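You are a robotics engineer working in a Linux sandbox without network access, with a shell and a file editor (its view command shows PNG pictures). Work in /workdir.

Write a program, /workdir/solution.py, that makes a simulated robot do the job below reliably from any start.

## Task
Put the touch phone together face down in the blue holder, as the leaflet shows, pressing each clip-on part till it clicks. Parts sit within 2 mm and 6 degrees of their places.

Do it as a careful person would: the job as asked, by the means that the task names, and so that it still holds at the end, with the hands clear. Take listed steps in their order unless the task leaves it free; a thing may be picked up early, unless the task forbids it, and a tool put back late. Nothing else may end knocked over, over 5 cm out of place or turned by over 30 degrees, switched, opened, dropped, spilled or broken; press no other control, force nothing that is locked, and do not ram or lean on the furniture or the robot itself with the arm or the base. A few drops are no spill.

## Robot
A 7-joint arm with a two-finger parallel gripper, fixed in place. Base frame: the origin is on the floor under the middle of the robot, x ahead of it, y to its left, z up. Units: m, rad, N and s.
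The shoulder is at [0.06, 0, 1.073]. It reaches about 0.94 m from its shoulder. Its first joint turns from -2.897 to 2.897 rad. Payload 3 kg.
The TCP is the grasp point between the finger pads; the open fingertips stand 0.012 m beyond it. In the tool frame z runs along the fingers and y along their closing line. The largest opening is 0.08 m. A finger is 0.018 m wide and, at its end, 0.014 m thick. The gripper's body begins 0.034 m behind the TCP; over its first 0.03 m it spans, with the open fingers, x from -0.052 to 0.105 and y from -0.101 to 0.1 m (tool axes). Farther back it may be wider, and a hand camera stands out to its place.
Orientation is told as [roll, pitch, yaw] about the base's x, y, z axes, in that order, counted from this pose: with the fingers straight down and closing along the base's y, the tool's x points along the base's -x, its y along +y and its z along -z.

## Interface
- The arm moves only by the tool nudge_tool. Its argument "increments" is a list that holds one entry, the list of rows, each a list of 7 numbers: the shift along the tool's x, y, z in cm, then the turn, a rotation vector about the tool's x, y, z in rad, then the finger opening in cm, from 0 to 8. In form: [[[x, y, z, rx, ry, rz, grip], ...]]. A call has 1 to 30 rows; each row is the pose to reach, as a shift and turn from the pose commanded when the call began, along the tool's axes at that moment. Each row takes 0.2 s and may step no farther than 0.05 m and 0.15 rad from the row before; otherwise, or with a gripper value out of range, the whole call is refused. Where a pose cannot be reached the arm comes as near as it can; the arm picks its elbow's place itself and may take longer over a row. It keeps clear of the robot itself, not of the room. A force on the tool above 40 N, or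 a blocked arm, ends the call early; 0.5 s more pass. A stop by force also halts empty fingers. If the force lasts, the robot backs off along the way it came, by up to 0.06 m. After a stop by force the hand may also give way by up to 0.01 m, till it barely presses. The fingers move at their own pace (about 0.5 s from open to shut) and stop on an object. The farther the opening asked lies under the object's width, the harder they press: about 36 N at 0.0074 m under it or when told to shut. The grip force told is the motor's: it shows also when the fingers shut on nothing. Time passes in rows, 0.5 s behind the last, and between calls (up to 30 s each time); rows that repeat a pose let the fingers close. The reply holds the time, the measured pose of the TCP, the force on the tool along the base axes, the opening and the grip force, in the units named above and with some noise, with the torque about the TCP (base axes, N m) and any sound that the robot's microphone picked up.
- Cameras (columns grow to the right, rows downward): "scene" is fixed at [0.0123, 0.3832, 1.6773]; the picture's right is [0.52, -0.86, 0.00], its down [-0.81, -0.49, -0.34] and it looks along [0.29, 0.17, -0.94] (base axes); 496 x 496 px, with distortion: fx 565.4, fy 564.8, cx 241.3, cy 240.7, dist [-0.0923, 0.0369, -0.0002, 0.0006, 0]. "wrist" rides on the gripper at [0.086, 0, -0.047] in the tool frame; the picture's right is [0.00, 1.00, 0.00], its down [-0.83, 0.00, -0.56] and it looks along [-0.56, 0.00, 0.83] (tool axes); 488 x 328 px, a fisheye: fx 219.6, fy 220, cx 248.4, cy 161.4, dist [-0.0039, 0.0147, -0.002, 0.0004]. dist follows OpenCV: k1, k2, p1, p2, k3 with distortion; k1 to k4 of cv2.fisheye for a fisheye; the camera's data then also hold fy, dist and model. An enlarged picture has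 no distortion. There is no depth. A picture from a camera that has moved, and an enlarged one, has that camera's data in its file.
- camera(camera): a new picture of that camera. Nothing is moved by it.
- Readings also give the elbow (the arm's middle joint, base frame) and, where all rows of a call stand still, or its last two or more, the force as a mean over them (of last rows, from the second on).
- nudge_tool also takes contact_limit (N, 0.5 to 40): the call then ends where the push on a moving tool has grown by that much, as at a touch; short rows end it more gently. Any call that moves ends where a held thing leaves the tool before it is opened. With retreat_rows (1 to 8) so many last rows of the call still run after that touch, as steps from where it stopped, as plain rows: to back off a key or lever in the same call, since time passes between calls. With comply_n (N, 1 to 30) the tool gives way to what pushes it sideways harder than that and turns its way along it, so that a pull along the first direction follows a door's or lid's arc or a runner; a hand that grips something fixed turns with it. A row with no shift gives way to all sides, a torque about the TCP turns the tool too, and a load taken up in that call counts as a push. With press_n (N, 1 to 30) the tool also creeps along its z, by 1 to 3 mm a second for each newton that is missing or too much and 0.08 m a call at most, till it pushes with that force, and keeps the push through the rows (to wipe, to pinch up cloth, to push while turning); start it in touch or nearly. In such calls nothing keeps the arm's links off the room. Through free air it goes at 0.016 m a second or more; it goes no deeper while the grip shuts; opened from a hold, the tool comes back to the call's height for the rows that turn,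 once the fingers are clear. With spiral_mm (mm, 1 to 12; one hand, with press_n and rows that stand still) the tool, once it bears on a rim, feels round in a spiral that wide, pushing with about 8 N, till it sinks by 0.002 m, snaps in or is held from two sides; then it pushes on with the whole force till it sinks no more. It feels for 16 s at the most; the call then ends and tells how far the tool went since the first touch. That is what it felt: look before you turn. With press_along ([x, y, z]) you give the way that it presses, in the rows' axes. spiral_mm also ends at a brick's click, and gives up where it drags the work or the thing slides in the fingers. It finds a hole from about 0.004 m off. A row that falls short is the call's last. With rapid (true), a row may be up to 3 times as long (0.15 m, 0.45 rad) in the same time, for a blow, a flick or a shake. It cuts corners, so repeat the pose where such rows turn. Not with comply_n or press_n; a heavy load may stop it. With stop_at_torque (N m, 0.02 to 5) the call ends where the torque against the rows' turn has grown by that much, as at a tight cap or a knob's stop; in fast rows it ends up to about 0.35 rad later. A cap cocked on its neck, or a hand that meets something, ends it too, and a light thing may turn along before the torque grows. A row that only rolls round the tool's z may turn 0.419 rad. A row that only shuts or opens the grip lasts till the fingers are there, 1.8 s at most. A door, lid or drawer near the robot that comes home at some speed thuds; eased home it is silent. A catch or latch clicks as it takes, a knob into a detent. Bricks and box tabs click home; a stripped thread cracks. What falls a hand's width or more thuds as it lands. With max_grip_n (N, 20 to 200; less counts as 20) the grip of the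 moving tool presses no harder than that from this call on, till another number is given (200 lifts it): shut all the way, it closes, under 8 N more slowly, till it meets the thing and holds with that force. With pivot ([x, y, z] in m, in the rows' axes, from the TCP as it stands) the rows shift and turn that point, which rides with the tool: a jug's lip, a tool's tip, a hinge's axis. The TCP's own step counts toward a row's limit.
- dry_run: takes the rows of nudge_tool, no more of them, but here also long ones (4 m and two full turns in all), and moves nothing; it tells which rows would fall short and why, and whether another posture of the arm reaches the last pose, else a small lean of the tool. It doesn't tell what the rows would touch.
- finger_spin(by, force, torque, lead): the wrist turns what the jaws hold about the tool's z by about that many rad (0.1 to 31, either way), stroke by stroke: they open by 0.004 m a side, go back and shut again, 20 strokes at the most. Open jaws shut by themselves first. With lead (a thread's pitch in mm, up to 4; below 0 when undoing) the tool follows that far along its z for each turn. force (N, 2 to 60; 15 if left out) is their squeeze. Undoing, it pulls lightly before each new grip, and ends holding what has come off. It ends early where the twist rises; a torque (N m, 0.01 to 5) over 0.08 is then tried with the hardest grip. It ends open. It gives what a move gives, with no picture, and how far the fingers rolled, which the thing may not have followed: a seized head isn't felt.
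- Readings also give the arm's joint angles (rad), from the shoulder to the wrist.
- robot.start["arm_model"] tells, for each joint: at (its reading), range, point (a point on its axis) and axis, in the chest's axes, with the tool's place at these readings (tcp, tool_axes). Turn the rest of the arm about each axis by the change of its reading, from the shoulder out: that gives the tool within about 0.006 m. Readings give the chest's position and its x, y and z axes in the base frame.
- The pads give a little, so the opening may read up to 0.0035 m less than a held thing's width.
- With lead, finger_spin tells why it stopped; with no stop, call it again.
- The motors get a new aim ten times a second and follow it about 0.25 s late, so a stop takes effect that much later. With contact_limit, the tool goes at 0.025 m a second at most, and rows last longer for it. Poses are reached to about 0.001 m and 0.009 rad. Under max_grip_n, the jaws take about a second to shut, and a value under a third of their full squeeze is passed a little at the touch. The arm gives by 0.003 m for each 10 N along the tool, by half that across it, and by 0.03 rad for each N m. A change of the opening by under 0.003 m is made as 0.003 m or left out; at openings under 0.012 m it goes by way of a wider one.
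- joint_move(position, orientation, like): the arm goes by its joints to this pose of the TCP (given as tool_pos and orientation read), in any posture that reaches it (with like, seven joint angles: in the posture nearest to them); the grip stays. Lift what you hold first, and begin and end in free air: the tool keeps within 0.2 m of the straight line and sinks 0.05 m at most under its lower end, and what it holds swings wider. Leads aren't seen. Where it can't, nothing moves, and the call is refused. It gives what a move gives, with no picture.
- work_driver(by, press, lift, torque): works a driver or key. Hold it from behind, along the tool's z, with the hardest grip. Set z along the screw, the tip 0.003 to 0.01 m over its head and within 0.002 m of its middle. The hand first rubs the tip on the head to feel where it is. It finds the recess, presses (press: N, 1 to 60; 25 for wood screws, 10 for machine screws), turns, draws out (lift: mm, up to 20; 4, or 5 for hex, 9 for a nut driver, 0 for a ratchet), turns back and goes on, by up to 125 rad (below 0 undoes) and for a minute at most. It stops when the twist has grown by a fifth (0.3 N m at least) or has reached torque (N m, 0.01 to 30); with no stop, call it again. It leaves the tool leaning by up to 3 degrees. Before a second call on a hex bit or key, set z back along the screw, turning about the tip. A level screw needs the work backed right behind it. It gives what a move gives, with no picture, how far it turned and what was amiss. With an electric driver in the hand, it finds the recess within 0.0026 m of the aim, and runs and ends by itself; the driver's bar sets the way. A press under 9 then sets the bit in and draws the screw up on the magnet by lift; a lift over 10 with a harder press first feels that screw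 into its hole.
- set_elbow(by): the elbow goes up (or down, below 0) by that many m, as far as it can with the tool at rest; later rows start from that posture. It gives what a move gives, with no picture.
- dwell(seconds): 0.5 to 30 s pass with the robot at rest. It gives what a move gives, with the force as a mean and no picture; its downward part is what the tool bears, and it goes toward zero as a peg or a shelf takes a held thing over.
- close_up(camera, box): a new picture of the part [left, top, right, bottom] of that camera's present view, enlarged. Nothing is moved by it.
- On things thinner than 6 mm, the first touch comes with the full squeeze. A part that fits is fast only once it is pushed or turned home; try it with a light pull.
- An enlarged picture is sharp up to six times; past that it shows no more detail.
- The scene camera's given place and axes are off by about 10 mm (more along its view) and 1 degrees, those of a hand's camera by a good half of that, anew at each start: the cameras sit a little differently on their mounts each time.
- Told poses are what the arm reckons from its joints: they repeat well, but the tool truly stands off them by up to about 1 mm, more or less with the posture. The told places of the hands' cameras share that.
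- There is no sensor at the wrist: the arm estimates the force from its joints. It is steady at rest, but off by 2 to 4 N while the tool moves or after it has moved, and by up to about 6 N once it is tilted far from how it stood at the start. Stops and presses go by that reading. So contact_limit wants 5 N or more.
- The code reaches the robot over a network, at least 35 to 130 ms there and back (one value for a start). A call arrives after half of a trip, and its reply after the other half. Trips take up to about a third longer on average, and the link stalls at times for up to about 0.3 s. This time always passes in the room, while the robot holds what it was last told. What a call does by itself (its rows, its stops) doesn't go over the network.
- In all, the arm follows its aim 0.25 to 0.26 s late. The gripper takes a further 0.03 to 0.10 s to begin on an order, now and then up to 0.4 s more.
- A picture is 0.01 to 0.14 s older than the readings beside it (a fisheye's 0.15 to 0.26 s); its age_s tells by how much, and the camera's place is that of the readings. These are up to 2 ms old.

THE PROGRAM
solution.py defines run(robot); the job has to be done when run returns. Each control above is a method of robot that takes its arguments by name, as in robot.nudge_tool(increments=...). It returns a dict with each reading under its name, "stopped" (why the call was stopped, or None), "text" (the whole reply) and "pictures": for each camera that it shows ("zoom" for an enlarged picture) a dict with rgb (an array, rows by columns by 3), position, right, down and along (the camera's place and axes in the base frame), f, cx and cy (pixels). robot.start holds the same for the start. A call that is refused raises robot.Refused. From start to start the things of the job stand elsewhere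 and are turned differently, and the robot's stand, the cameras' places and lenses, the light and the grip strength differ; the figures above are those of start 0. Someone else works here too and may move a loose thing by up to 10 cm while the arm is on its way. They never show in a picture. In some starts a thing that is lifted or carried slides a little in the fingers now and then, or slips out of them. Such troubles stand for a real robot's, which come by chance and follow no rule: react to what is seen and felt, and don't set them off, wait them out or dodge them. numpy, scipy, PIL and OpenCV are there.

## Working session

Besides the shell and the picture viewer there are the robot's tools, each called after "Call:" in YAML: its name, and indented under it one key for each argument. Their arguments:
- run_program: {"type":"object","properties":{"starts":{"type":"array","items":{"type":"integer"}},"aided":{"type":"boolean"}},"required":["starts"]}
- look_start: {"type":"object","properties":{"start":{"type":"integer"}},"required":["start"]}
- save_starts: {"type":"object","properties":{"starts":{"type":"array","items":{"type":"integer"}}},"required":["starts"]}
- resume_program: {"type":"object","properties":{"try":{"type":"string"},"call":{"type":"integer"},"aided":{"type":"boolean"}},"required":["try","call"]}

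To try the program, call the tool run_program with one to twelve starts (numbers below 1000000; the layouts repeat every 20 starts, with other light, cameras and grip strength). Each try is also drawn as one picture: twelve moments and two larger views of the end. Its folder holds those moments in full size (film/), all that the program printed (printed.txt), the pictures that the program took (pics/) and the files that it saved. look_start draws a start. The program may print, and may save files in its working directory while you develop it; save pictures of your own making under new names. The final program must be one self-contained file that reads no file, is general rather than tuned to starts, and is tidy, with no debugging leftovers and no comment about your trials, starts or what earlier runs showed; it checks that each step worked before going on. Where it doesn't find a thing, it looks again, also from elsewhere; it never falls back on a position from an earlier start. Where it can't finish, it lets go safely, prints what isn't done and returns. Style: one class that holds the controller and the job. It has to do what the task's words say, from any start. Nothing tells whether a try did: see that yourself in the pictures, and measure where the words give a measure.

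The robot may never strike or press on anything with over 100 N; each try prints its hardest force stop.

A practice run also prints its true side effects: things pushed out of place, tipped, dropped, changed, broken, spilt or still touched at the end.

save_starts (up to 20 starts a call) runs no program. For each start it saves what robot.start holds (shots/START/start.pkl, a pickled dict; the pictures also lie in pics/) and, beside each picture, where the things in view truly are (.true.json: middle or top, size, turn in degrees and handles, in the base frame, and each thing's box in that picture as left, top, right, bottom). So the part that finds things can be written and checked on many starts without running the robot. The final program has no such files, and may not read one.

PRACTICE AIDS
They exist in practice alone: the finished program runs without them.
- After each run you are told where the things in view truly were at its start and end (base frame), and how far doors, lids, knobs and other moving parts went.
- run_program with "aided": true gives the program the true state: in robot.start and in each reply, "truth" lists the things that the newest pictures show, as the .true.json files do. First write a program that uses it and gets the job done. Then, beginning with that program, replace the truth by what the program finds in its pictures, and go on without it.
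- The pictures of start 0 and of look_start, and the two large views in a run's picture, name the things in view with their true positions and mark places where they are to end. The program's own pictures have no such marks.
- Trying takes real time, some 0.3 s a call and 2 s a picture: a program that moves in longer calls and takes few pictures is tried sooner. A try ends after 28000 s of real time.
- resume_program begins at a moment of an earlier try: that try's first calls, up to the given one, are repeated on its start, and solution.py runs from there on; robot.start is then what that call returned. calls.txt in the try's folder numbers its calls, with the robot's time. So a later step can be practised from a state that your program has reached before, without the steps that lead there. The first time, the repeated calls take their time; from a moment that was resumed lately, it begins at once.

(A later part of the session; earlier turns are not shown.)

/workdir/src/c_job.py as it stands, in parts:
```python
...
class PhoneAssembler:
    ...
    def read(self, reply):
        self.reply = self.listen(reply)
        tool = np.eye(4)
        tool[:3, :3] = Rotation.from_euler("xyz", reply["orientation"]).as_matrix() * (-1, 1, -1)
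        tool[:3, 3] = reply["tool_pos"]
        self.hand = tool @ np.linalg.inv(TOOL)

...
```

```bash
cd /workdir && sed -n 900,1300p solution.py
```

```text
            possible = y < 0.08 and (astray or abs(x) > 0.11 or y < -0.06)
            if score > 0.4 and possible and all(apart(place, other) > 0.012 for other in chosen):
                chosen.append(place)
        return chosen[:3]

    def match(self, drawing, views, guess, half, heights, spread=None):
        """Searches views for a thing round a guess, and measures it; None if it is not there."""
        cell = (0.6 if drawing.large else 0.3) * MM
        score, near = best_match(drawing, views, [guess @ pose(z=z * MM) for z in heights],
                                 (half, half), turns_within(drawing, 0.15, cell), cell)
        if spread is None:
            result = fit_aslant(drawing, views, near)
            score, _ = scan(drawing, views, result.place, (cell, cell), [0], cell)[0]
        else:
            result = fit(drawing, views, near, spread, reach=0.8 * MM)
        needed = 1.55 if drawing.large and spread is None else 1.7
        sure = result.weakest > 0.4 and score + result.quality + result.weakest / 2 > needed
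        return result.place if sure else None

    def right_way_round(self, part, place):
        """Of the poses in which a part looks the same, the one nearest to the holder's turn."""
        turn = wrap(yaw_of(place) - yaw_of(self.placed["holder"]))
        return place @ pose(yaw=wrap(turn, part.period) - turn)

    def measure(self, part, guess, astray):
        """The exact pose of a loose part that is about at `guess`, or None."""
        guess = self.right_way_round(part, guess)
        if astray:
            guess[2, 3] = self.level - 3 * MM
            askew = between(self.placed["holder"], upright(guess))[5]
            turn = np.clip(askew + part.turn, ALONG - 0.4, 0.4) - askew
            views = self.look_over(part.drawing, guess, turn, 15 * MM)
            place = self.match(part.drawing, views, guess, 12 * MM, np.arange(-16, 18, 1.2))
        else:
            views = self.look_over(part.drawing, guess, part.turn, 7 * MM)
            place = self.match(part.drawing, views, guess, 6 * MM, np.arange(-1.6, 1.7, 0.8), LYING)
        return None if place is None else self.right_way_round(part, place)

    def inspect(self, part):
        """The pose of a part if it lies in or about its seat, else None."""
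        seat = self.seat_of(part)
        views = self.look_over(part.drawing, seat, part.turn)
        for spread in (LOOSE, None):
            place = self.match(part.drawing, views, seat, 4 * MM, np.arange(0, 4.1, 0.7), spread)
            if place is not None:
                return self.right_way_round(part, place)
        return None

    def guesses(self, part, last_seen):
        """Places to look for a part at, likeliest first, and whether it would lie astray there."""
        if last_seen is not None:
            for stand in self.stands.values():
                if apart(stand, last_seen) < 0.01:
                    yield stand, False
            spot = pose(*last_seen[:2, 3], self.level - 2 * MM, yaw_of(self.placed["holder"]))
            radius = part.drawing.radius + 0.04
            for turn in (ALONG, 0):
                view = self.look(spot[:3, 3], radius, yaw_of(spot) + turn, 0.08, radius + 0.01)
                for guess in self.candidates(part.drawing, [(spot, view)], (0.04, 0.04), True)[:2]:
                    yield guess, True
        elif self.overview:
            for guess in self.candidates(part.drawing, self.overview)[:2]:
                yield guess, False
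        for slanting, astray in ((False, False), (True, False), (False, True)):
            self.survey(slanting)
            for guess in self.candidates(part.drawing, self.overview, astray=astray):
                yield guess, astray

    def locate(self, part, last_seen):
        """The exact pose of a part, brought within reach."""
        if last_seen is not None and apart(last_seen, self.seat_of(part)) < 0.015:
            place = self.inspect(part)
            if place is not None:
                return place
        for guess, astray in self.guesses(part, last_seen):
            place = self.measure(part, guess, astray)
            shift = None if place is None or astray else self.bring_near(place)
            if shift is not None:
                place = self.measure(part, shift @ place, astray)
            if place is not None:
                if not astray:
                    self.stands.setdefault(part.name, upright(place))
                return place
        raise Trouble(f"the {part.name} was not found")

    # Trays

    def bring_near(self, place):
        """Draws a part's tray forward if the part is out of reach or too near the leaflet."""
        holder = self.placed["holder"]
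        forward = -holder[:3, 1]
        x, y = between(holder, place)[:2]
        distance = max(0.0, y - BEHIND)
        while outward(pose(*forward * distance) @ place)[1] > REACH and distance < 0.13:
            distance += 2 * MM
        name = "touch panel" if x < 0 else "inner frame"
        if distance < 3 * MM or name not in self.stands or abs(x) < 0.1:
            return None
        self.slide_tray(name, forward * (distance + 3 * MM))
        return pose(*forward * (distance + 3 * MM))

    def find_stand(self, name):
        """The exact pose of a large part's empty stand."""
        expected = self.stands[name]
        for attempt in range(3):
            guess = expected
            if attempt:
                self.survey(slanting=attempt > 1)
                guess = min(self.candidates(STAND, self.overview), default=expected,
                            key=lambda place: apart(expected, place))
            views = self.look_over(STAND, guess, 0, 10 * MM, slanting=False)
            place = self.match(STAND, views, guess, 8 * MM, np.arange(-1, 5.1, 1), LYING)
            if place is not None:
                return pose(*place[:2, 3], expected[2, 3], yaw_of(place))
        raise Trouble(f"the stand of the {name} was not found")

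    def slide_tray(self, name, way):
        """Grips an empty stand and moves its tray along the table."""
        stand = self.find_stand(name)
        self.opening = 0.06
        self.travel(reachable(pose(z=8 * MM) @ stand))
        self.feel(13 * MM)
        self.set_opening(0, max_grip_n=20)
        width = self.reply["grip_width"]
        moved = 0.032 < width < 0.039 and self.move(pose(*way) @ self.aim, pace=0.008, trust=0)
        self.set_opening(width + 0.012)
        self.rise(0.02)
        self.overview = []
        if not moved:
            raise Trouble(f"the tray of the {name} could not be moved")
        for other, place in self.stands.items():
            if abs(between(stand, place)[0]) < 0.04:
                self.stands[other] = pose(*way) @ place
        self.stands[name] = pose(*way) @ stand
        self.pulled[name] = self.pulled.get(name, 0) + way

    # Parts

    def seat_of(self, part):
        return self.placed[part.base] @ pose(*np.multiply(part.seat, MM))

    def floor_of(self, part):
        return apply(self.placed[part.base], part.floor * MM * UP)[2]

    def gripping(self, part):
        return abs(self.reply["grip_width"] / MM - part.width + 1) < 2.5

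    def look_at_held(self, part):
        """A picture of the part in the fingers, with the camera's pose in the hand's frame."""
        if not self.gripping(part):
            raise Trouble(f"the {part.name} is not in the fingers")
        view = self.close_up(apply(self.hand @ self.held, part.drawing.height * UP),
                             0.85 * part.drawing.radius + 7 * MM)
        view.frame = self.mount @ self.correction
        return view

    def grip(self, part, place):
        """Shuts the fingers on a part and measures how it lies in them."""
        self.set_opening(0, max_grip_n=20)
        x, _, z = between(self.hand, place)[:3]
        self.held = pose(x, 0, z, -part.turn)
        self.first_look = self.look_at_held(part)
        x, y, _ = apply(self.held, part.drawing.points).T
        covered = (np.abs(y) > (part.width / 2 - 0.9) * MM) & (np.abs(x) < 0.025)
        spread = HELD[[1, 0, 2, 4, 3, 5]] if part.turn else HELD
        result = fit(part.drawing.without(covered), [self.first_look], self.held, spread)
        if result.quality > 0.45:
            self.held = result.place

    def pick(self, part, place):
        """Takes hold of a part; tells whether the hand could be set square to it."""
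        square = place @ pose(yaw=part.turn) @ pose(part.aside * MM, 0, part.hold * MM)
        tilt = between(upright(square), square)[3:]
        lean = np.clip(tilt, -LEAN, LEAN)
        low_edge = pose(z=-abs(tilt[0] - lean[0]) * part.width * MM / 2)
        target = reachable(low_edge @ upright(square) @ twist(np.r_[0, 0, 0, lean]))
        distance, floor = apart(place, self.seat_of(part)), self.floor_of(part)
        if distance < 0.015 or (distance < part.drawing.radius and place[2, 3] > floor):
            target[2, 3] = max(target[2, 3], floor + sag(target, part.width * MM))
        if self.crowding(target) > 0:
            raise Trouble(f"the {part.name} lies too near the leaflet")
        self.opening = min(0.08, (part.width + 10) * MM)
        self.travel(target @ pose(z=max(0.012, self.level + CRUISE - target[2, 3])))
        if not self.settle(target, (0.8, 0.4, 0.4)):
            if between(low_edge @ place, self.hand)[2] > max(0.6 * part.top, 0.8) * MM:
                raise Trouble(f"the fingers found no room beside the {part.name}")
        self.grip(part, place)
        return np.allclose(tilt, lean, atol=0.03)

    def bring_over(self, part, goal):
        """Carries the held part over a goal, and allows for its having sunk in the fingers."""
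        self.travel(pose(z=0.017) @ reachable(goal @ np.linalg.inv(self.held)))
        time.sleep(0.2)
        view = self.look_at_held(part)
        x, _, z = view.frame[:3, 3] - apply(self.held, part.drawing.height * UP)
        sunk = slide_between(part.drawing, self.held, self.first_look, view) * z / x
        if not -0.6 * MM < sunk < (part.top - part.hold) * MM:
            raise Trouble(f"the {part.name} has shifted in the fingers")
        if sunk > 0.5 * MM:
            self.held = pose(z=-sunk) @ self.held

    def lower(self, part, goal, floor):
        """Lowers the held part onto a goal, as far as the fingertips have room."""
        down = goal @ np.linalg.inv(self.held)
        lowest = max(down[2, 3], floor) + sag(reachable(down), part.width * MM)
        start = max(down[2, 3] + (8 if part.base == "holder" else 4.5) * MM, lowest + 2 * MM)
        if not self.settle(pose(z=start - down[2, 3]) @ reachable(down), (0.28, 0.28, 1)):
            raise Trouble(f"the {part.name} did not get down to its place")
        self.feel(self.hand[2, 3] - lowest)

    def shorten_grip(self, part):
        """Lays a part on the display, near its seat, and takes it anew by its upper edge."""
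        rest = self.placed[part.base] @ pose(0.35 * part.seat[0] * MM, 0, DISPLAY_TOP)
        target = rest @ pose(z=part.top * MM - SHORT_GRIP, yaw=part.turn)
        self.bring_over(part, rest)
        self.lower(part, rest, target[2, 3])
        self.open_jaws()
        self.settle(reachable(target), (1, 1, 0.35))
        self.grip(part, rest)
        self.rise(4.5 * MM, pace=2 * MM)

    def put(self, part):
        """Takes the held part to its seat."""
        seat = self.seat_of(part) @ pose(z=PROUD * part.clips)
        if part.sunken:
            self.shorten_grip(part)
        else:
            self.bring_over(part, seat)
        self.lower(part, seat, self.floor_of(part))

    def set_down(self, part):
        """Lays the part in the fingers on its stand, or on a larger one if it is very small."""
        own = part.drawing.radius > 0.007 and part.name in self.stands
        stand = self.stands.get(part.name if own else "touch panel")
        if stand is not None:
            down = reachable(upright(stand @ np.linalg.inv(self.held)))
            self.travel(pose(z=0.032) @ down)
            self.settle(pose(z=6 * MM) @ down, (0.5, 0.5, 1))
            self.feel(self.hand[2, 3] - down[2, 3] - 0.3 * MM)

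    def open_jaws(self):
        if self.opening == 0:
            self.set_opening(self.reply["grip_width"] + 6 * MM)
        self.held = None

    def let_go(self):
        self.open_jaws()
        self.rise(9 * MM, pace=3 * MM)

    def carry(self, part, well_held):
        """Takes the part in the fingers to its seat, or to a stand if it is badly held.

        Tells about where it was left.
        """
        try:
            if not (self.rise(7 * MM, pace=2 * MM) and self.rise(0.02)):
                raise Trouble(f"the {part.name} was not lifted")
            if well_held:
                self.put(part)
            else:
                self.set_down(part)
        except Trouble:
            self.read(self.robot.dwell(seconds=0.5))
            if self.held is not None and self.gripping(part) and not self.clicked:
                with contextlib.suppress(Trouble):
                    self.set_down(part)
        left = self.hand if self.held is None else self.hand @ self.held
        self.let_go()
        return left

    def is_seated(self, part, place):
        seat = self.seat_of(part)
        points = part.drawing.points
        offsets = apply(np.linalg.inv(seat) @ place, points) - points
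        return (apart(seat, place) < 1.4 * MM and np.abs(offsets[:, :2]).max() < 2 * MM
                and abs(between(seat, place)[5]) < 0.075
                and offsets[:, 2].max() < 1.3 * MM + PROUD * part.clips)

    def is_near_seat(self, part, place):
        seat = self.seat_of(part)
        return (apart(seat, place) < 4 * MM + 0.25 * part.drawing.radius
                and abs(between(seat, place)[5]) < 0.5)

    def coax(self, part, place, attempt):
        """Slides a part into its seat under a light touch of the shut fingertips."""
        seat, face = self.seat_of(part), place @ pose(z=(part.top - part.hollow) * MM)
        slope = np.linalg.norm(place[2, :2]) * min(0.7 * part.drawing.radius, 8 * MM)
        touch = reachable(upright(pose(z=slope) @ face), 5 * MM)
        touch[2, 3] += sag(touch, 0)
        down = pose(z=-((1.5 if part.clips else 2.5) + 0.6 * attempt) * MM) @ touch
        way = (seat - face)[:2, 3] * (1 + 0.5 * MM / max(apart(seat, face), 0.5 * MM))
        end = pose(*way) @ down @ pose(yaw=wrap(yaw_of(seat) - yaw_of(place)))
        self.opening = 0.0
        self.travel(pose(z=8 * MM) @ touch)
        if self.settle(pose(z=2.5 * MM) @ touch, (0.7, 0.7, 0.5)):
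            self.move(down, end, pace=0.6 * MM, trust=0, contact_limit=15)
        self.rise(0.012, pace=3 * MM)

    def press(self, part):
        """Presses a part with the shut fingertips, harder step by step, till it clicks."""
        face = self.seat_of(part) @ pose(z=part.top * MM)
        over = pose(z=0.024) @ reachable(pose(z=-0.02) @ face, 5 * MM)
        self.opening = 0.0
        self.travel(pose(z=4 * MM) @ over)
        self.settle(over, (1, 1, 1))
        rest = np.array(self.reply["ft_force"])
        step = np.array([0, 0, -6.5 * MM])
        for force in (12, 18, 23, 27, 30, 33, 34, 34):
            self.unsure = False
            stopped = not self.move(pose(*step) @ self.aim, pace=1.5 * MM, trust=0)
            felt = np.array(self.reply["ft_force"]) - rest
            if self.clicked or stopped or self.hand[2, 3] < face[2, 3] - 3 * MM:
                break
            step = np.r_[felt[:2] * 0.12, max(felt[2] - force, -10) * 0.4] * MM
        self.unsure = True
        self.move(pose(z=face[2, 3] + 0.015 - self.aim[2, 3]) @ self.aim, pace=4 * MM)

    def refresh_base(self, part, lying=None):
        """Measures the thing that carries a part's seat, as any touch may have shifted it.

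        Edges that are hidden by later parts, or by this one `lying` there, are left out. A rim
        can be mistaken for the edge beside it, so a fit near the holder's middle is preferred.
        """
        drawing, place, cell = DRAWINGS[part.base], self.placed[part.base], 0.4 * MM
        middle = pose(*self.placed["holder"][:2, 3], place[2, 3], yaw_of(place))
        covers = list(self.placed.items())[list(self.placed).index(part.base) + 1:]
        for name, cover in covers + ([] if lying is None else [(part.name, lying)]):
            offsets = np.abs(apply(np.linalg.inv(cover) @ place, drawing.points)[:, :2])
            drawing = drawing.without(np.all(offsets < DRAWINGS[name].half_size + MM, axis=1))
        if len(drawing.points) < 100:
            return
        for turn in (part.turn, ALONG - part.turn):
            views = self.look_over(drawing, place, turn, slanting=False)
            _, near = best_match(drawing, views, [place], (2.8 * MM, 2.8 * MM),
                                 turns_within(drawing, 0.03, cell), cell)
            result = max((fit(drawing, views, start, SEATED) for start in (place, middle, near)),
                         key=lambda found: found.quality - 0.03 * apart(found.place, middle) / MM)
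            if result.quality > 0.7:
                x, y = result.place[:2, 3]
                self.placed[part.base] = pose(x, y, place[2, 3], yaw_of(result.place))
                return

    def fit_part(self, part):
        """Brings a part home, looking after each step at where it lies."""
        self.refresh_base(part)
        last_seen, misses, nudges, self.clicked = None, 0, 0, False
        for _ in range(20):
            place = last_seen = self.locate(part, last_seen)
            seat, near = self.seat_of(part), self.is_near_seat(part, place)
            if self.is_seated(part, place) or (self.clicked and near):
                if part.clips:
                    self.press(part)
                if self.clicked or not part.clips:
                    x, y, _, _, _, turn = between(seat, place)
                    self.placed[part.name] = seat @ pose(x, y, 0, turn)
                    return
            stuck = misses >= 4 and apart(seat, place) < 1.5 * part.drawing.radius
            if nudges < 4 and (near or stuck):
                self.coax(part, place, nudges)
                if near:
                    self.refresh_base(part, lying=place)
                last_seen, misses, nudges = seat, 0, nudges + 1
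                continue
            grip = part.grip(misses)
            try:
                square = self.pick(grip, place)
            except Trouble:
                self.let_go()
                misses += 1
            else:
                last_seen, misses, nudges = self.carry(grip, square and grip is part), 0, 0
        raise Trouble(f"the {part.name} could not be brought home")

    def assemble(self):
        self.measure_holder()
        for part in PARTS:
            self.fit_part(part)

    def tidy_up(self):
        """Puts the trays back where they stood and takes the hand clear."""
        self.let_go()
        for name, way in list(self.pulled.items()):
            self.slide_tray(name, -way)
        if "holder" in self.placed:
            self.travel(self.placed["holder"] @ pose(0, -0.1, 0.15))

    def do_job(self):
        for step in (self.assemble, self.tidy_up):
            try:
                step()
            except (Trouble, self.robot.Refused) as trouble:
                print(f"Stopped: {trouble}.")
        missing = [part.name for part in PARTS if part.name not in self.placed]
        print(f"Not fitted: {', '.join(missing)}." if missing else "The phone is put together.")


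def run(robot):
    PhoneAssembler(robot).do_job()
```

```bash
cd /workdir && cp solution.py src/final_v12.py; grep -E "^c(21[5-9]|22[0-9]|23[0-9]) " runs/041_start126/out.txt | cut -c1-160 | head -30; python3 -m pyflakes solution.py 2>&1 | head; grep -nE "note|truth|open\(|debug" solution.py
```

```text
c215 settle [-0.45 -0.24 -1.68 -2.99 -2.01  5.45]
c216 settle [ 0.75 -0.31 -0.98 -2.99 -2.01  5.45]
c221 drift [-0.08  0.09  0.19  0.47  0.62  1.22]
c223 drift [ 0.4  -0.08  0.42  0.67  0.68  0.18]
c225 drift [ 0.12 -0.15  0.02  0.66  0.57  0.12]
c227 drift [ 0.1   0.25  0.16  0.69 -0.43 -0.15]
c227 match main board 0.82 [ 0.24  0.25 -0.01 -0.67 -0.88  0.27] q=0.98 w=0.98 fit#27 v69
c229 settle [-0.03  0.11 -0.32  0.67 -0.12 -0.81]
c230 gripped main board 0.0494 19.70 [0.7, -0.5, -2.1] [-0.04  0.    3.32]
c231 truth-in-hand [-0.08  0.49  3.8 ]
c231 held main board 0.0494 [ 0.2   0.1   0.   -2.74  2.75  0.47] q=0.99 w=1.00 fit#28 v73
c235 truth-in-hand [ 0.06 -0.21  3.9 ]
c235 hold main board 0.0000 v74
c236 settle [ 0.04  0.19  0.01 -2.73  1.75  1.34]
c237 lowered main board False [ 0.12  0.14  4.35 -2.73  1.75  1.34] 0.11 [1.0, 0.3, -0.1]
python3.13: No module named pyflakes
```

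Call:
run_program:
  starts: [140,141,142,143,144,145,146,147,148,149]

```text
start 140: the program ran to its end; ended at 975 s after 612 calls; force stops 0; side effects: none; picture: runs/042_start140/film.png
truly, at the start (base frame, m): touch panel middle [0.132, 0.695, 0.76], turned -45.0 degrees; white display module middle [0.192, 0.754, 0.757], turned -45.0 degrees; earpiece middle [0.194, 0.607, 0.757], turned -45.0 degrees; home button middle [0.228, 0.573, 0.757], turned -45.0 degrees; main board middle [0.248, 0.811, 0.757], turned -45.0 degrees; ringer middle [0.226, 0.639, 0.758], turned -45.0 degrees; coin motor middle [0.26, 0.605, 0.758], turned -45.0 degrees; shield can middle [0.262, 0.54, 0.757], turned -45.0 degrees; square camera middle [0.296, 0.506, 0.76], turned -45.0 degrees; inner frame middle [0.384, 0.443, 0.759], turned -45.0 degrees; yellow sim card middle [0.293, 0.571, 0.756], turned -45.0 degrees; memory card middle [0.327, 0.537, 0.756], turned -45.0 degrees; teal battery middle [0.443, 0.503, 0.758], turned -45.0 degrees; rose gold cover middle [0.501, 0.561, 0.759], turned -45.0 degrees
truly, at the end (base frame, m): touch panel middle [0.35, 0.662, 0.762], turned -45.0 degrees; inner frame middle [0.35, 0.662, 0.766], turned -45.0 degrees; rose gold cover middle [0.35, 0.662, 0.771], turned -45.0 degrees; small parts rest middle [0.261, 0.572, 0.748], turned -45.0 degrees; frame rest middle [0.443, 0.503, 0.75], turned -45.0 degrees; panel rest middle [0.192, 0.755, 0.748], turned -45.0 degrees; leaflet middle [0.479, 0.79, 0.873], turned -45.0 degrees; green wide plug middle [0.605, 0.38, 0.744], turned -45.0 degrees; green charging lead middle [0.56, 0.298, 0.742]
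The phone is put together.

start 141: the program ran to its end; ended at 894 s after 549 calls; force stops 0; side effects: none; picture: runs/042_start141/film.png
truly, at the start (base frame, m): touch panel middle [0.585, 0.348, 0.76], turned -90.0 degrees; white display module middle [0.669, 0.348, 0.757], turned -90.0 degrees; earpiece middle [0.554, 0.234, 0.757], turned -89.0 degrees; home button middle [0.554, 0.186, 0.757], turned -89.0 degrees; main board middle [0.749, 0.348, 0.757], turned -90.0 degrees; ringer middle [0.598, 0.234, 0.758], turned -89.0 degrees; coin motor middle [0.598, 0.186, 0.758], turned -89.0 degrees; shield can middle [0.555, 0.138, 0.757], turned -89.0 degrees; square camera middle [0.556, 0.09, 0.76], turned -89.0 degrees; inner frame middle [0.567, -0.038, 0.759], turned -89.0 degrees; yellow sim card middle [0.599, 0.138, 0.756], turned -89.0 degrees; memory card middle [0.6, 0.09, 0.756], turned -89.0 degrees; teal battery middle [0.651, -0.038, 0.758], turned -89.0 degrees; rose gold cover middle [0.733, -0.037, 0.759], turned -89.0 degrees; small parts rest middle [0.577, 0.162, 0.748], turned -89.0 degrees; frame rest middle [0.651, -0.038, 0.75], turned -89.0 degrees
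truly, at the end (base frame, m): touch panel middle [0.716, 0.17, 0.762], turned -90.0 degrees; inner frame middle [0.715, 0.17, 0.766], turned -90.0 degrees; rose gold cover middle [0.715, 0.17, 0.771], turned -90.0 degrees; small parts rest middle [0.577, 0.162, 0.748], turned -89.0 degrees; panel rest middle [0.668, 0.347, 0.748], turned -90.0 degrees; frame rest middle [0.651, -0.037, 0.75], turned -90.0 degrees; leaflet middle [0.9, 0.154, 0.873], turned -90.0 degrees; green wide plug middle [0.696, -0.209, 0.744], turned -90.0 degrees; green charging lead middle [0.607, -0.235, 0.742]
The phone is put together.

start 142: the program ran to its end; ended at 841 s after 536 calls; force stops 0; side effects: none; picture: runs/042_start142/film.png
truly, at the start (base frame, m): touch panel middle [0.238, 0.66, 0.76], turned -45.0 degrees; white display module middle [0.298, 0.719, 0.757], turned -45.0 degrees; earpiece middle [0.322, 0.561, 0.757], turned -42.0 degrees; home button middle [0.358, 0.529, 0.757], turned -42.0 degrees; main board middle [0.354, 0.776, 0.757], turned -45.0 degrees; ringer middle [0.352, 0.594, 0.758], turned -42.0 degrees; coin motor middle [0.387, 0.562, 0.758], turned -42.0 degrees; shield can middle [0.394, 0.497, 0.757], turned -42.0 degrees; square camera middle [0.43, 0.465, 0.76], turned -42.0 degrees; inner frame middle [0.506, 0.374, 0.759], turned -52.0 degrees; yellow sim card middle [0.423, 0.53, 0.756], turned -42.0 degrees; memory card middle [0.459, 0.498, 0.756], turned -42.0 degrees; teal battery middle [0.573, 0.425, 0.758], turned -52.0 degrees; rose gold cover middle [0.638, 0.475, 0.759], turned -52.0 degrees; green charging lead middle [0.666, 0.263, 0.742]; red charging lead middle [0.744, 0.185, 0.742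]
truly, at the end (base frame, m): touch panel middle [0.456, 0.627, 0.762], turned -45.0 degrees; inner frame middle [0.456, 0.627, 0.766], turned -45.0 degrees; rose gold cover middle [0.456, 0.627, 0.771], turned -45.0 degrees; small parts rest middle [0.391, 0.529, 0.748], turned -42.0 degrees; panel rest middle [0.299, 0.719, 0.748], turned -45.0 degrees; frame rest middle [0.573, 0.425, 0.75], turned -53.0 degrees; leaflet middle [0.585, 0.755, 0.873], turned -45.0 degrees; green wide plug middle [0.711, 0.345, 0.744], turned -45.0 degrees; green charging lead middle [0.666, 0.263, 0.742]
The phone is put together.

start 143: the program ran to its end; ended at 893 s after 548 calls; force stops 0; side effects: none; picture: runs/042_start143/film.png
truly, at the start (base frame, m): touch panel middle [0.026, 0.73, 0.76], turned -45.0 degrees; white display module middle [0.086, 0.79, 0.757], turned -45.0 degrees; earpiece middle [0.088, 0.643, 0.757], turned -45.0 degrees; home button middle [0.122, 0.609, 0.757], turned -45.0 degrees; main board middle [0.142, 0.846, 0.757], turned -45.0 degrees; ringer middle [0.12, 0.674, 0.758], turned -45.0 degrees; coin motor middle [0.153, 0.64, 0.758], turned -45.0 degrees; shield can middle [0.156, 0.575, 0.757], turned -45.0 degrees; square camera middle [0.19, 0.541, 0.76], turned -45.0 degrees; inner frame middle [0.278, 0.479, 0.759], turned -45.0 degrees; yellow sim card middle [0.187, 0.606, 0.756], turned -45.0 degrees; memory card middle [0.221, 0.572, 0.756], turned -45.0 degrees; teal battery middle [0.337, 0.538, 0.758], turned -45.0 degrees; rose gold cover middle [0.395, 0.596, 0.759], turned -45.0 degrees; frame rest middle [0.337, 0.538, 0.75], turned -45.0 degrees; green wide plug middle [0.499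, 0.415, 0.744], turned -45.0 degrees
truly, at the end (base frame, m): touch panel middle [0.244, 0.697, 0.762], turned -45.0 degrees; inner frame middle [0.244, 0.697, 0.766], turned -45.0 degrees; rose gold cover middle [0.244, 0.697, 0.771], turned -45.0 degrees; small parts rest middle [0.155, 0.607, 0.748], turned -45.0 degrees; frame rest middle [0.337, 0.54, 0.75], turned -45.0 degrees; panel rest middle [0.085, 0.791, 0.748], turned -45.0 degrees; leaflet middle [0.373, 0.826, 0.873], turned -45.0 degrees; green wide plug middle [0.499, 0.415, 0.744], turned -45.0 degrees
The phone is put together.

start 144: the program ran to its end; ended at 875 s after 541 calls; force stops 0; side effects: none; picture: runs/042_start144/film.png
truly, at the start (base frame, m): touch panel middle [0.168, 0.66, 0.76], turned -45.0 degrees; white display module middle [0.227, 0.719, 0.757], turned -45.0 degrees; earpiece middle [0.23, 0.572, 0.757], turned -45.0 degrees; home button middle [0.264, 0.538, 0.757], turned -45.0 degrees; main board middle [0.284, 0.776, 0.757], turned -45.0 degrees; ringer middle [0.261, 0.603, 0.758], turned -45.0 degrees; shield can middle [0.298, 0.504, 0.757], turned -45.0 degrees; square camera middle [0.332, 0.47, 0.76], turned -45.0 degrees; inner frame middle [0.419, 0.408, 0.759], turned -45.0 degrees; yellow sim card middle [0.329, 0.535, 0.756], turned -45.0 degrees; memory card middle [0.363, 0.501, 0.756], turned -45.0 degrees; teal battery middle [0.479, 0.467, 0.758], turned -45.0 degrees; rose gold cover middle [0.537, 0.525, 0.759], turned -45.0 degrees; small parts rest middle [0.296, 0.537, 0.748], turned -45.0 degrees
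truly, at the end (base frame, m): touch panel middle [0.386, 0.626, 0.762], turned -45.0 degrees; inner frame middle [0.386, 0.626, 0.766], turned -45.0 degrees; rose gold cover middle [0.386, 0.626, 0.771], turned -45.0 degrees; small parts rest middle [0.296, 0.537, 0.748], turned -45.0 degrees; panel rest middle [0.228, 0.718, 0.748], turned -45.0 degrees; frame rest middle [0.479, 0.466, 0.75], turned -45.0 degrees; leaflet middle [0.515, 0.755, 0.873], turned -45.0 degrees; green wide plug middle [0.64, 0.345, 0.744], turned -45.0 degrees; green charging lead middle [0.595, 0.263, 0.742]
The phone is put together.

start 145: the program ran to its end; ended at 968 s after 579 calls; force stops 0; side effects: none; picture: runs/042_start145/film.png
truly, at the start (base frame, m): touch panel middle [0.026, 0.73, 0.76], turned -45.0 degrees; white display module middle [0.086, 0.79, 0.757], turned -45.0 degrees; earpiece middle [0.088, 0.643, 0.757], turned -45.0 degrees; home button middle [0.122, 0.609, 0.757], turned -45.0 degrees; main board middle [0.142, 0.846, 0.757], turned -45.0 degrees; ringer middle [0.12, 0.674, 0.758], turned -45.0 degrees; coin motor middle [0.153, 0.64, 0.758], turned -45.0 degrees; shield can middle [0.156, 0.575, 0.757], turned -45.0 degrees; square camera middle [0.19, 0.541, 0.76], turned -45.0 degrees; inner frame middle [0.278, 0.465, 0.759], turned -43.0 degrees; yellow sim card middle [0.187, 0.606, 0.756], turned -45.0 degrees; memory card middle [0.221, 0.572, 0.756], turned -45.0 degrees; teal battery middle [0.335, 0.527, 0.758], turned -43.0 degrees; rose gold cover middle [0.391, 0.587, 0.759], turned -43.0 degrees; frame rest middle [0.335, 0.527, 0.75], turned -43.0 degrees; green charging lead middle [0.454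, 0.334, 0.742]
truly, at the end (base frame, m): touch panel middle [0.245, 0.696, 0.762], turned -45.0 degrees; inner frame middle [0.245, 0.696, 0.766], turned -45.0 degrees; rose gold cover middle [0.245, 0.696, 0.771], turned -45.0 degrees; small parts rest middle [0.155, 0.607, 0.748], turned -45.0 degrees; panel rest middle [0.084, 0.791, 0.748], turned -44.0 degrees; frame rest middle [0.336, 0.528, 0.75], turned -42.0 degrees; leaflet middle [0.373, 0.826, 0.873], turned -45.0 degrees; green wide plug middle [0.499, 0.415, 0.744], turned -45.0 degrees; green charging lead middle [0.454, 0.334, 0.742]
The phone is put together.

start 146: the program ran to its end; ended at 831 s after 510 calls; force stops 0; side effects: none; picture: runs/042_start146/film.png
truly, at the start (base frame, m): touch panel middle [0.168, 0.66, 0.76], turned -45.0 degrees; white display module middle [0.227, 0.719, 0.757], turned -45.0 degrees; earpiece middle [0.233, 0.537, 0.757], turned -39.0 degrees; home button middle [0.271, 0.507, 0.757], turned -39.0 degrees; main board middle [0.284, 0.776, 0.757], turned -45.0 degrees; ringer middle [0.261, 0.571, 0.758], turned -39.0 degrees; coin motor middle [0.298, 0.541, 0.758], turned -39.0 degrees; shield can middle [0.308, 0.477, 0.757], turned -39.0 degrees; square camera middle [0.345, 0.447, 0.76], turned -39.0 degrees; inner frame middle [0.427, 0.363, 0.759], turned -44.0 degrees; yellow sim card middle [0.335, 0.511, 0.756], turned -39.0 degrees; memory card middle [0.373, 0.481, 0.756], turned -39.0 degrees; teal battery middle [0.486, 0.423, 0.758], turned -44.0 degrees; rose gold cover middle [0.543, 0.482, 0.759], turned -44.0 degrees; panel rest middle [0.227, 0.719, 0.748], turned -45.0 degrees; small parts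 rest middle [0.303, 0.509, 0.748], turned -39.0 degrees
truly, at the end (base frame, m): touch panel middle [0.385, 0.626, 0.762], turned -45.0 degrees; inner frame middle [0.385, 0.626, 0.766], turned -45.0 degrees; rose gold cover middle [0.385, 0.626, 0.771], turned -45.0 degrees; small parts rest middle [0.303, 0.509, 0.748], turned -39.0 degrees; panel rest middle [0.228, 0.719, 0.748], turned -45.0 degrees; frame rest middle [0.486, 0.423, 0.75], turned -44.0 degrees; leaflet middle [0.515, 0.755, 0.873], turned -45.0 degrees; green wide plug middle [0.64, 0.345, 0.744], turned -45.0 degrees; green charging lead middle [0.595, 0.263, 0.742]
The phone is put together.

start 147: the program ran to its end; ended at 883 s after 546 calls; force stops 0; side effects: none; picture: runs/042_start147/film.png
truly, at the start (base frame, m): touch panel middle [0.005, 0.715, 0.76], turned -45.0 degrees; white display module middle [0.064, 0.774, 0.757], turned -45.0 degrees; earpiece middle [0.111, 0.652, 0.757], turned -51.0 degrees; home button middle [0.141, 0.615, 0.757], turned -51.0 degrees; main board middle [0.121, 0.83, 0.757], turned -45.0 degrees; ringer middle [0.145, 0.68, 0.758], turned -51.0 degrees; coin motor middle [0.175, 0.643, 0.758], turned -51.0 degrees; shield can middle [0.171, 0.578, 0.757], turned -51.0 degrees; square camera middle [0.202, 0.541, 0.76], turned -51.0 degrees; inner frame middle [0.291, 0.447, 0.759], turned -42.0 degrees; yellow sim card middle [0.205, 0.606, 0.756], turned -51.0 degrees; memory card middle [0.236, 0.568, 0.756], turned -51.0 degrees; teal battery middle [0.347, 0.51, 0.758], turned -42.0 degrees; rose gold cover middle [0.402, 0.571, 0.759], turned -42.0 degrees; green charging lead middle [0.454, 0.334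, 0.742]; red charging lead middle [0.532, 0.256, 0.742]
truly, at the end (base frame, m): touch panel middle [0.244, 0.697, 0.762], turned -45.0 degrees; inner frame middle [0.244, 0.697, 0.766], turned -45.0 degrees; rose gold cover middle [0.244, 0.697, 0.771], turned -45.0 degrees; small parts rest middle [0.173, 0.61, 0.748], turned -51.0 degrees; panel rest middle [0.066, 0.774, 0.748], turned -46.0 degrees; frame rest middle [0.347, 0.51, 0.75], turned -42.0 degrees; leaflet middle [0.373, 0.826, 0.873], turned -45.0 degrees; green wide plug middle [0.499, 0.415, 0.744], turned -45.0 degrees; green charging lead middle [0.454, 0.334, 0.742]
The phone is put together.

start 148: the program ran to its end; ended at 851 s after 545 calls; force stops 0; side effects: none; picture: runs/042_start148/film.png
truly, at the start (base frame, m): touch panel middle [0.132, 0.695, 0.76], turned -45.0 degrees; white display module middle [0.192, 0.754, 0.757], turned -45.0 degrees; earpiece middle [0.207, 0.607, 0.757], turned -49.0 degrees; home button middle [0.238, 0.57, 0.757], turned -49.0 degrees; main board middle [0.248, 0.811, 0.757], turned -45.0 degrees; ringer middle [0.24, 0.635, 0.758], turned -49.0 degrees; coin motor middle [0.271, 0.599, 0.758], turned -49.0 degrees; shield can middle [0.269, 0.534, 0.757], turned -49.0 degrees; square camera middle [0.3, 0.497, 0.76], turned -49.0 degrees; inner frame middle [0.402, 0.401, 0.759], turned -46.0 degrees; yellow sim card middle [0.303, 0.563, 0.756], turned -49.0 degrees; memory card middle [0.334, 0.526, 0.756], turned -49.0 degrees; teal battery middle [0.462, 0.459, 0.758], turned -46.0 degrees; rose gold cover middle [0.521, 0.517, 0.759], turned -46.0 degrees
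truly, at the end (base frame, m): touch panel middle [0.351, 0.661, 0.762], turned -45.0 degrees; inner frame middle [0.351, 0.661, 0.766], turned -46.0 degrees; rose gold cover middle [0.351, 0.661, 0.771], turned -46.0 degrees; small parts rest middle [0.27, 0.566, 0.748], turned -49.0 degrees; panel rest middle [0.192, 0.755, 0.748], turned -45.0 degrees; frame rest middle [0.462, 0.46, 0.75], turned -45.0 degrees; leaflet middle [0.479, 0.79, 0.873], turned -45.0 degrees; green wide plug middle [0.605, 0.38, 0.744], turned -45.0 degrees; green charging lead middle [0.56, 0.298, 0.742]
The phone is put together.

start 149: the program ran to its end; ended at 976 s after 572 calls; force stops 0; side effects: none; picture: runs/042_start149/film.png
truly, at the start (base frame, m): touch panel middle [0.097, 0.73, 0.76], turned -45.0 degrees; white display module middle [0.156, 0.79, 0.757], turned -45.0 degrees; earpiece middle [0.157, 0.609, 0.757], turned -44.0 degrees; home button middle [0.192, 0.576, 0.757], turned -44.0 degrees; main board middle [0.213, 0.846, 0.757], turned -45.0 degrees; ringer middle [0.187, 0.641, 0.758], turned -44.0 degrees; coin motor middle [0.222, 0.607, 0.758], turned -44.0 degrees; shield can middle [0.226, 0.542, 0.757], turned -44.0 degrees; square camera middle [0.261, 0.509, 0.76], turned -44.0 degrees; inner frame middle [0.367, 0.46, 0.759], turned -45.0 degrees; yellow sim card middle [0.257, 0.574, 0.756], turned -44.0 degrees; memory card middle [0.291, 0.541, 0.756], turned -44.0 degrees; teal battery middle [0.426, 0.52, 0.758], turned -45.0 degrees; rose gold cover middle [0.484, 0.578, 0.759], turned -45.0 degrees
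truly, at the end (base frame, m): touch panel middle [0.315, 0.697, 0.762], turned -45.0 degrees; inner frame middle [0.315, 0.697, 0.766], turned -45.0 degrees; rose gold cover middle [0.315, 0.697, 0.771], turned -45.0 degrees; small parts rest middle [0.226, 0.575, 0.748], turned -44.0 degrees; panel rest middle [0.157, 0.79, 0.748], turned -45.0 degrees; frame rest middle [0.427, 0.519, 0.75], turned -45.0 degrees; leaflet middle [0.444, 0.826, 0.873], turned -45.0 degrees; green wide plug middle [0.57, 0.415, 0.744], turned -45.0 degrees; green charging lead middle [0.525, 0.334, 0.742]
The phone is put together.
```

```bash
cd /workdir; cat t38.py; cat t43.py; python3 t38.py 042
```

```text
"""Layer sheet of a final-form run: views of the holder just before board, frame and cover."""
import sys, glob, json, numpy as np, cv2
from PIL import Image
run = sys.argv[1]; only = sys.argv[2:]
rows = []
for d in sorted(glob.glob(f"runs/{run}_start*")):
    if only and d.split("start")[1] not in only: continue
    pics = []
    for j in sorted(glob.glob(d + "/pics/*_zoom.json"), key=lambda s: int(s.split("/")[-1].split("_")[0])):
        c = json.load(open(j)); p = np.array(c["position"]); w, h = Image.open(j[:-5] + ".png").size
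        a = np.array(c["along"]) + np.array(c["right"]) * (w / 2 - c["cx"]) / c["f"] + np.array(c["down"]) * (h / 2 - c["cy"]) / c["f"]
        t = (0.763 - p[2]) / a[2]
        pics.append((j[:-5] + ".png", (p + a * t)[:2], t * w / 2 / c["f"], p))
    holder = pics[1][1]
    near = [np.linalg.norm(s - holder) < 0.06 and 0.035 < r < 0.07 and 0.095 < p[2] - 0.763 for _, s, r, p in pics]
    pairs, i = [], 12
    while i < len(pics) - 1:
        if near[i] and near[i + 1] and 0.04 < np.linalg.norm(pics[i][1] - pics[i + 1][1]) < 0.07:
            pairs.append(i); i += 2
        else: i += 1
    rows.append((d, pics, pairs))
tiles = []
for d, pics, pairs in rows:
    doubles = [k for k in range(len(pairs) - 1) if pairs[k + 1] - pairs[k] <= 4 and (k == 0 or pairs[k] - pairs[k - 1] > 4) and pairs[k] > 50]
    ks = [doubles[0] - 1, doubles[1] - 1, len(pairs) - 2] if len(doubles) > 1 else [len(pairs) - 1] * 3
    cells = []
    for k in ks:
        a, b = pics[pairs[k]], pics[pairs[k] + 1]
        mid, u = (a[1] + b[1]) / 2, (b[1] - a[1]) / np.linalg.norm(b[1] - a[1]); v = np.array([-u[1], u[0]])
        X, Y = np.meshgrid(np.arange(-0.064, 0.064, 0.0004), np.arange(0.036, -0.036, -0.0004))
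        P = np.dstack([mid + X[..., None] * u + Y[..., None] * v, np.full(X.shape, 0.764 + 0.004 * (k == ks[2]))])
        out = []
        for q in (a, b):
            c = json.load(open(q[0][:-4] + ".json")); L = (P - c["position"]) @ np.array([c["right"], c["down"], c["along"]]).T
            out.append(cv2.remap(cv2.imread(q[0]), (L[..., :2] / L[..., 2:] * c["f"] + (c["cx"], c["cy"])).astype(np.float32), None, cv2.INTER_AREA))
        cells.append(np.where((X < 0)[..., None], out[0], out[1]))
    t = np.ascontiguousarray(np.hstack(cells)); cv2.putText(t, d.split("start")[1], (2, 14), 0, 0.5, (255, 0, 255), 2); tiles.append(t)
if len(tiles) % 2: tiles.append(tiles[0] * 0)
cv2.imwrite("pics/o.png", np.vstack([np.hstack(tiles[i:i + 2]) for i in range(0, len(tiles), 2)]))
"""t43.py size RUN:START:a:b ... : picture strips"""
import sys, cv2, numpy as np, glob
n=int(sys.argv[1]); per=1900//n; rows=[]
for spec in sys.argv[2:]:
    run,start,a,b=spec.split(":")
    files=sorted(glob.glob(f"runs/{run}_start{start}/pics/*_zoom.png"),key=lambda s:int(s.split("/")[-1].split("_")[0]))
    tiles=[]
    for i in range(int(a),min(int(b),len(files))):
        t=cv2.resize(cv2.imread(files[i]),(n,n),interpolation=cv2.INTER_AREA)
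        cv2.putText(t,("%s: "%start if i==int(a) else "")+str(i),(2,12),0,0.45,(255,0,255),2); tiles.append(t)
    tiles+=[tiles[0]*0]*(-len(tiles)%per); rows+=[np.hstack(tiles[i:i+per]) for i in range(0,len(tiles),per)]
cv2.imwrite("pics/o.png",np.vstack(rows))
```

View /workdir/pics/o.png

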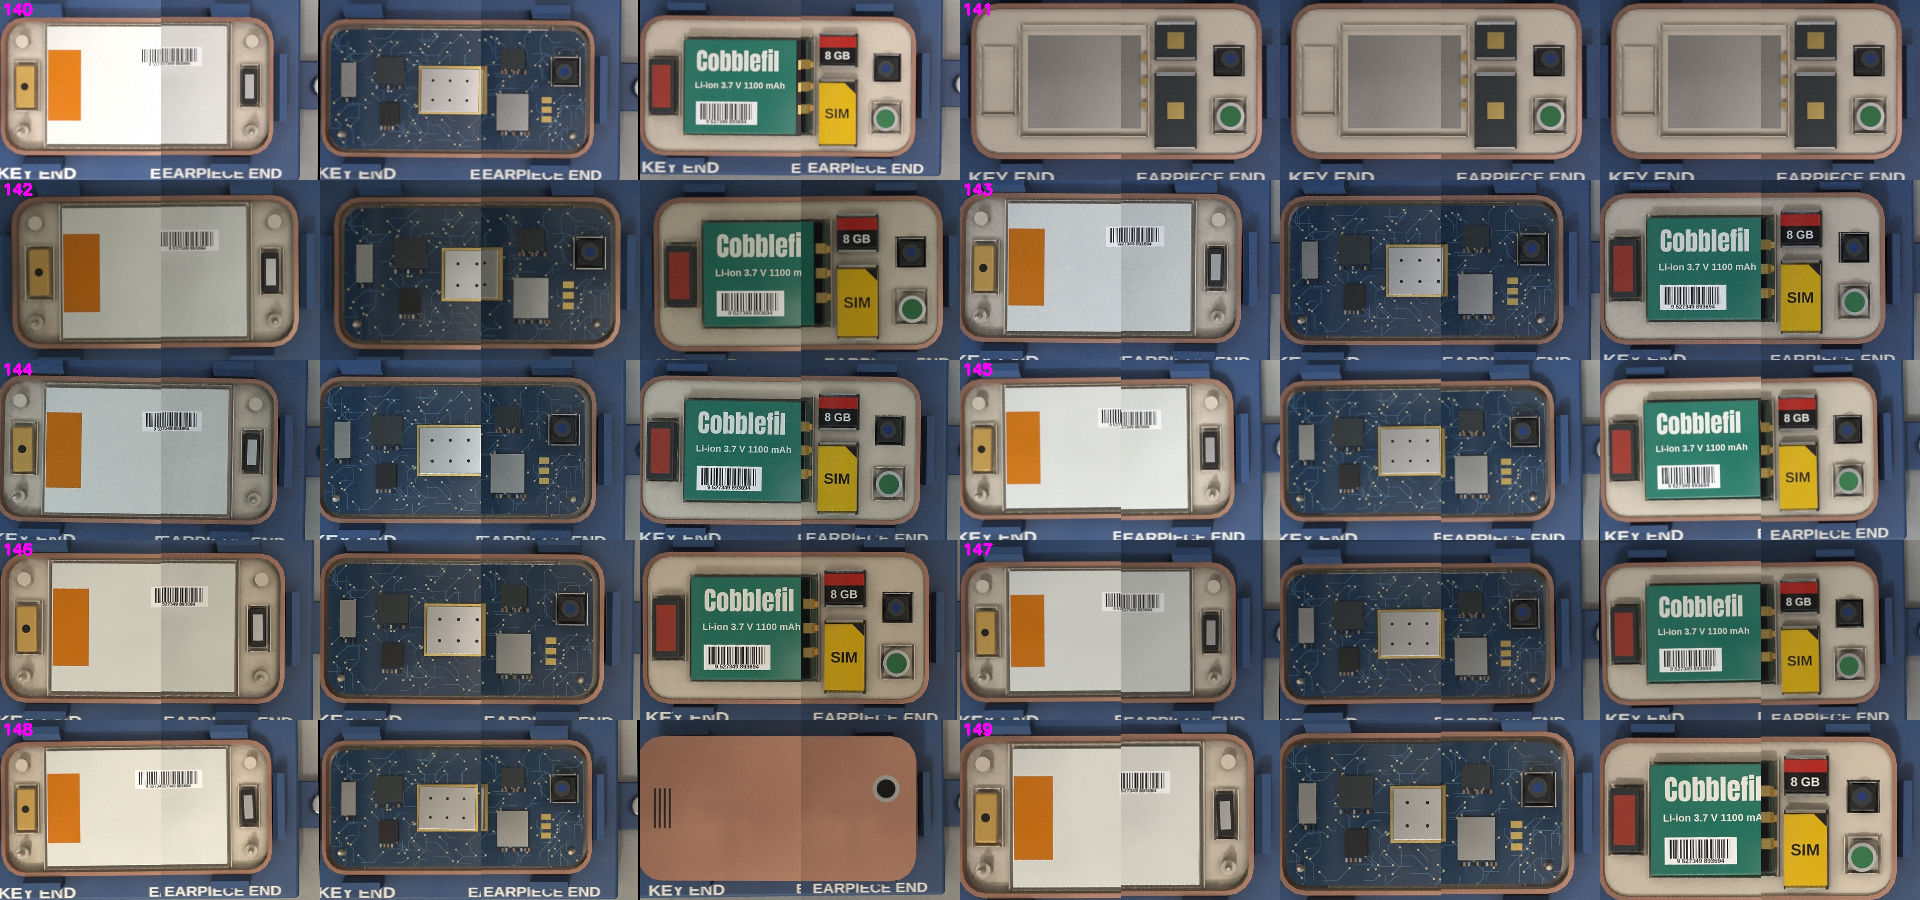

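```bash
cd /workdir && cat > t45.py <<'EOF'
"""pair-gap pattern and snap counts of a final-form run"""
import sys, numpy as np
src = open("t38.py").read().split("tiles = []")[0]
exec(src)
for d, pics, pairs in rows:
    r = open(d + "/replies.txt").read()
    print(d[-3:], len(pics), "snaps", r.count("heard: snap"), "left", r.count("held thing left"), "thud", r.count("thud"), pairs[0], list(map(int, np.diff(pairs))))
EOF
python3 t45.py 042
```

```text
Traceback (most recent call last):
  File "/workdir/t45.py", line 6, in <module>
    r = open(d + "/replies.txt").read()
        ~~~~^^^^^^^^^^^^^^^^^^^^
FileNotFoundError: [Errno 2] No such file or directory: 'runs/042_start140/replies.txt'
```

```bash
cd /workdir && ls runs/042_start140 && head -3 runs/042_start140/calls.txt && cat > t45.py <<'EOF'
"""pair-gap pattern of a final-form run"""
import sys, numpy as np
src = open("t38.py").read().split("tiles = []")[0]
exec(src)
for d, pics, pairs in rows:
    r = open(d + "/calls.txt").read()
    print(d[-3:], len(pics), "dwell", r.count("dwell"), pairs[0], list(map(int, np.diff(pairs))))
EOF
python3 t45.py 042; python3 t43.py 135 042:141:14:150
```

```text
calls.txt
film
film.png
pics
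printed.txt
solution.py
1 4.7 s joint_move
2 7.6 s nudge_tool
3 8.0 s close_up
140 181 dwell 7 13 [13, 3, 8, 9, 9, 11, 3, 14, 8, 7, 2, 2, 8, 4, 5, 4, 8, 8, 9, 9, 8, 11]
141 166 dwell 3 36 [9, 62, 10]
142 158 dwell 3 25 [3, 8, 9, 9, 11, 3, 14, 8, 7, 3, 9, 8, 8, 9, 8, 11]
143 167 dwell 3 24 [3, 11, 15, 9, 11, 3, 14, 8, 7, 3, 8, 8, 9, 9, 9, 11]
144 158 dwell 3 24 [3, 9, 10, 9, 11, 3, 14, 8, 7, 3, 8, 9, 8, 8, 8, 11]
145 172 dwell 4 24 [3, 11, 4, 16, 10, 11, 3, 14, 8, 8, 3, 8, 8, 8, 9, 8, 11]
146 152 dwell 2 24 [3, 8, 9, 9, 11, 3, 15, 8, 7, 3, 8, 8, 9, 8, 8, 7]
147 161 dwell 6 24 [3, 8, 9, 9, 12, 3, 18, 8, 7, 3, 8, 8, 8, 8, 8, 11]
148 167 dwell 6 25 [3, 8, 9, 9, 11, 3, 22, 8, 8, 3, 8, 9, 8, 8, 8, 11, 2]
149 171 dwell 3 24 [3, 11, 15, 10, 11, 3, 14, 9, 12, 3, 8, 8, 8, 8, 8, 11]
```

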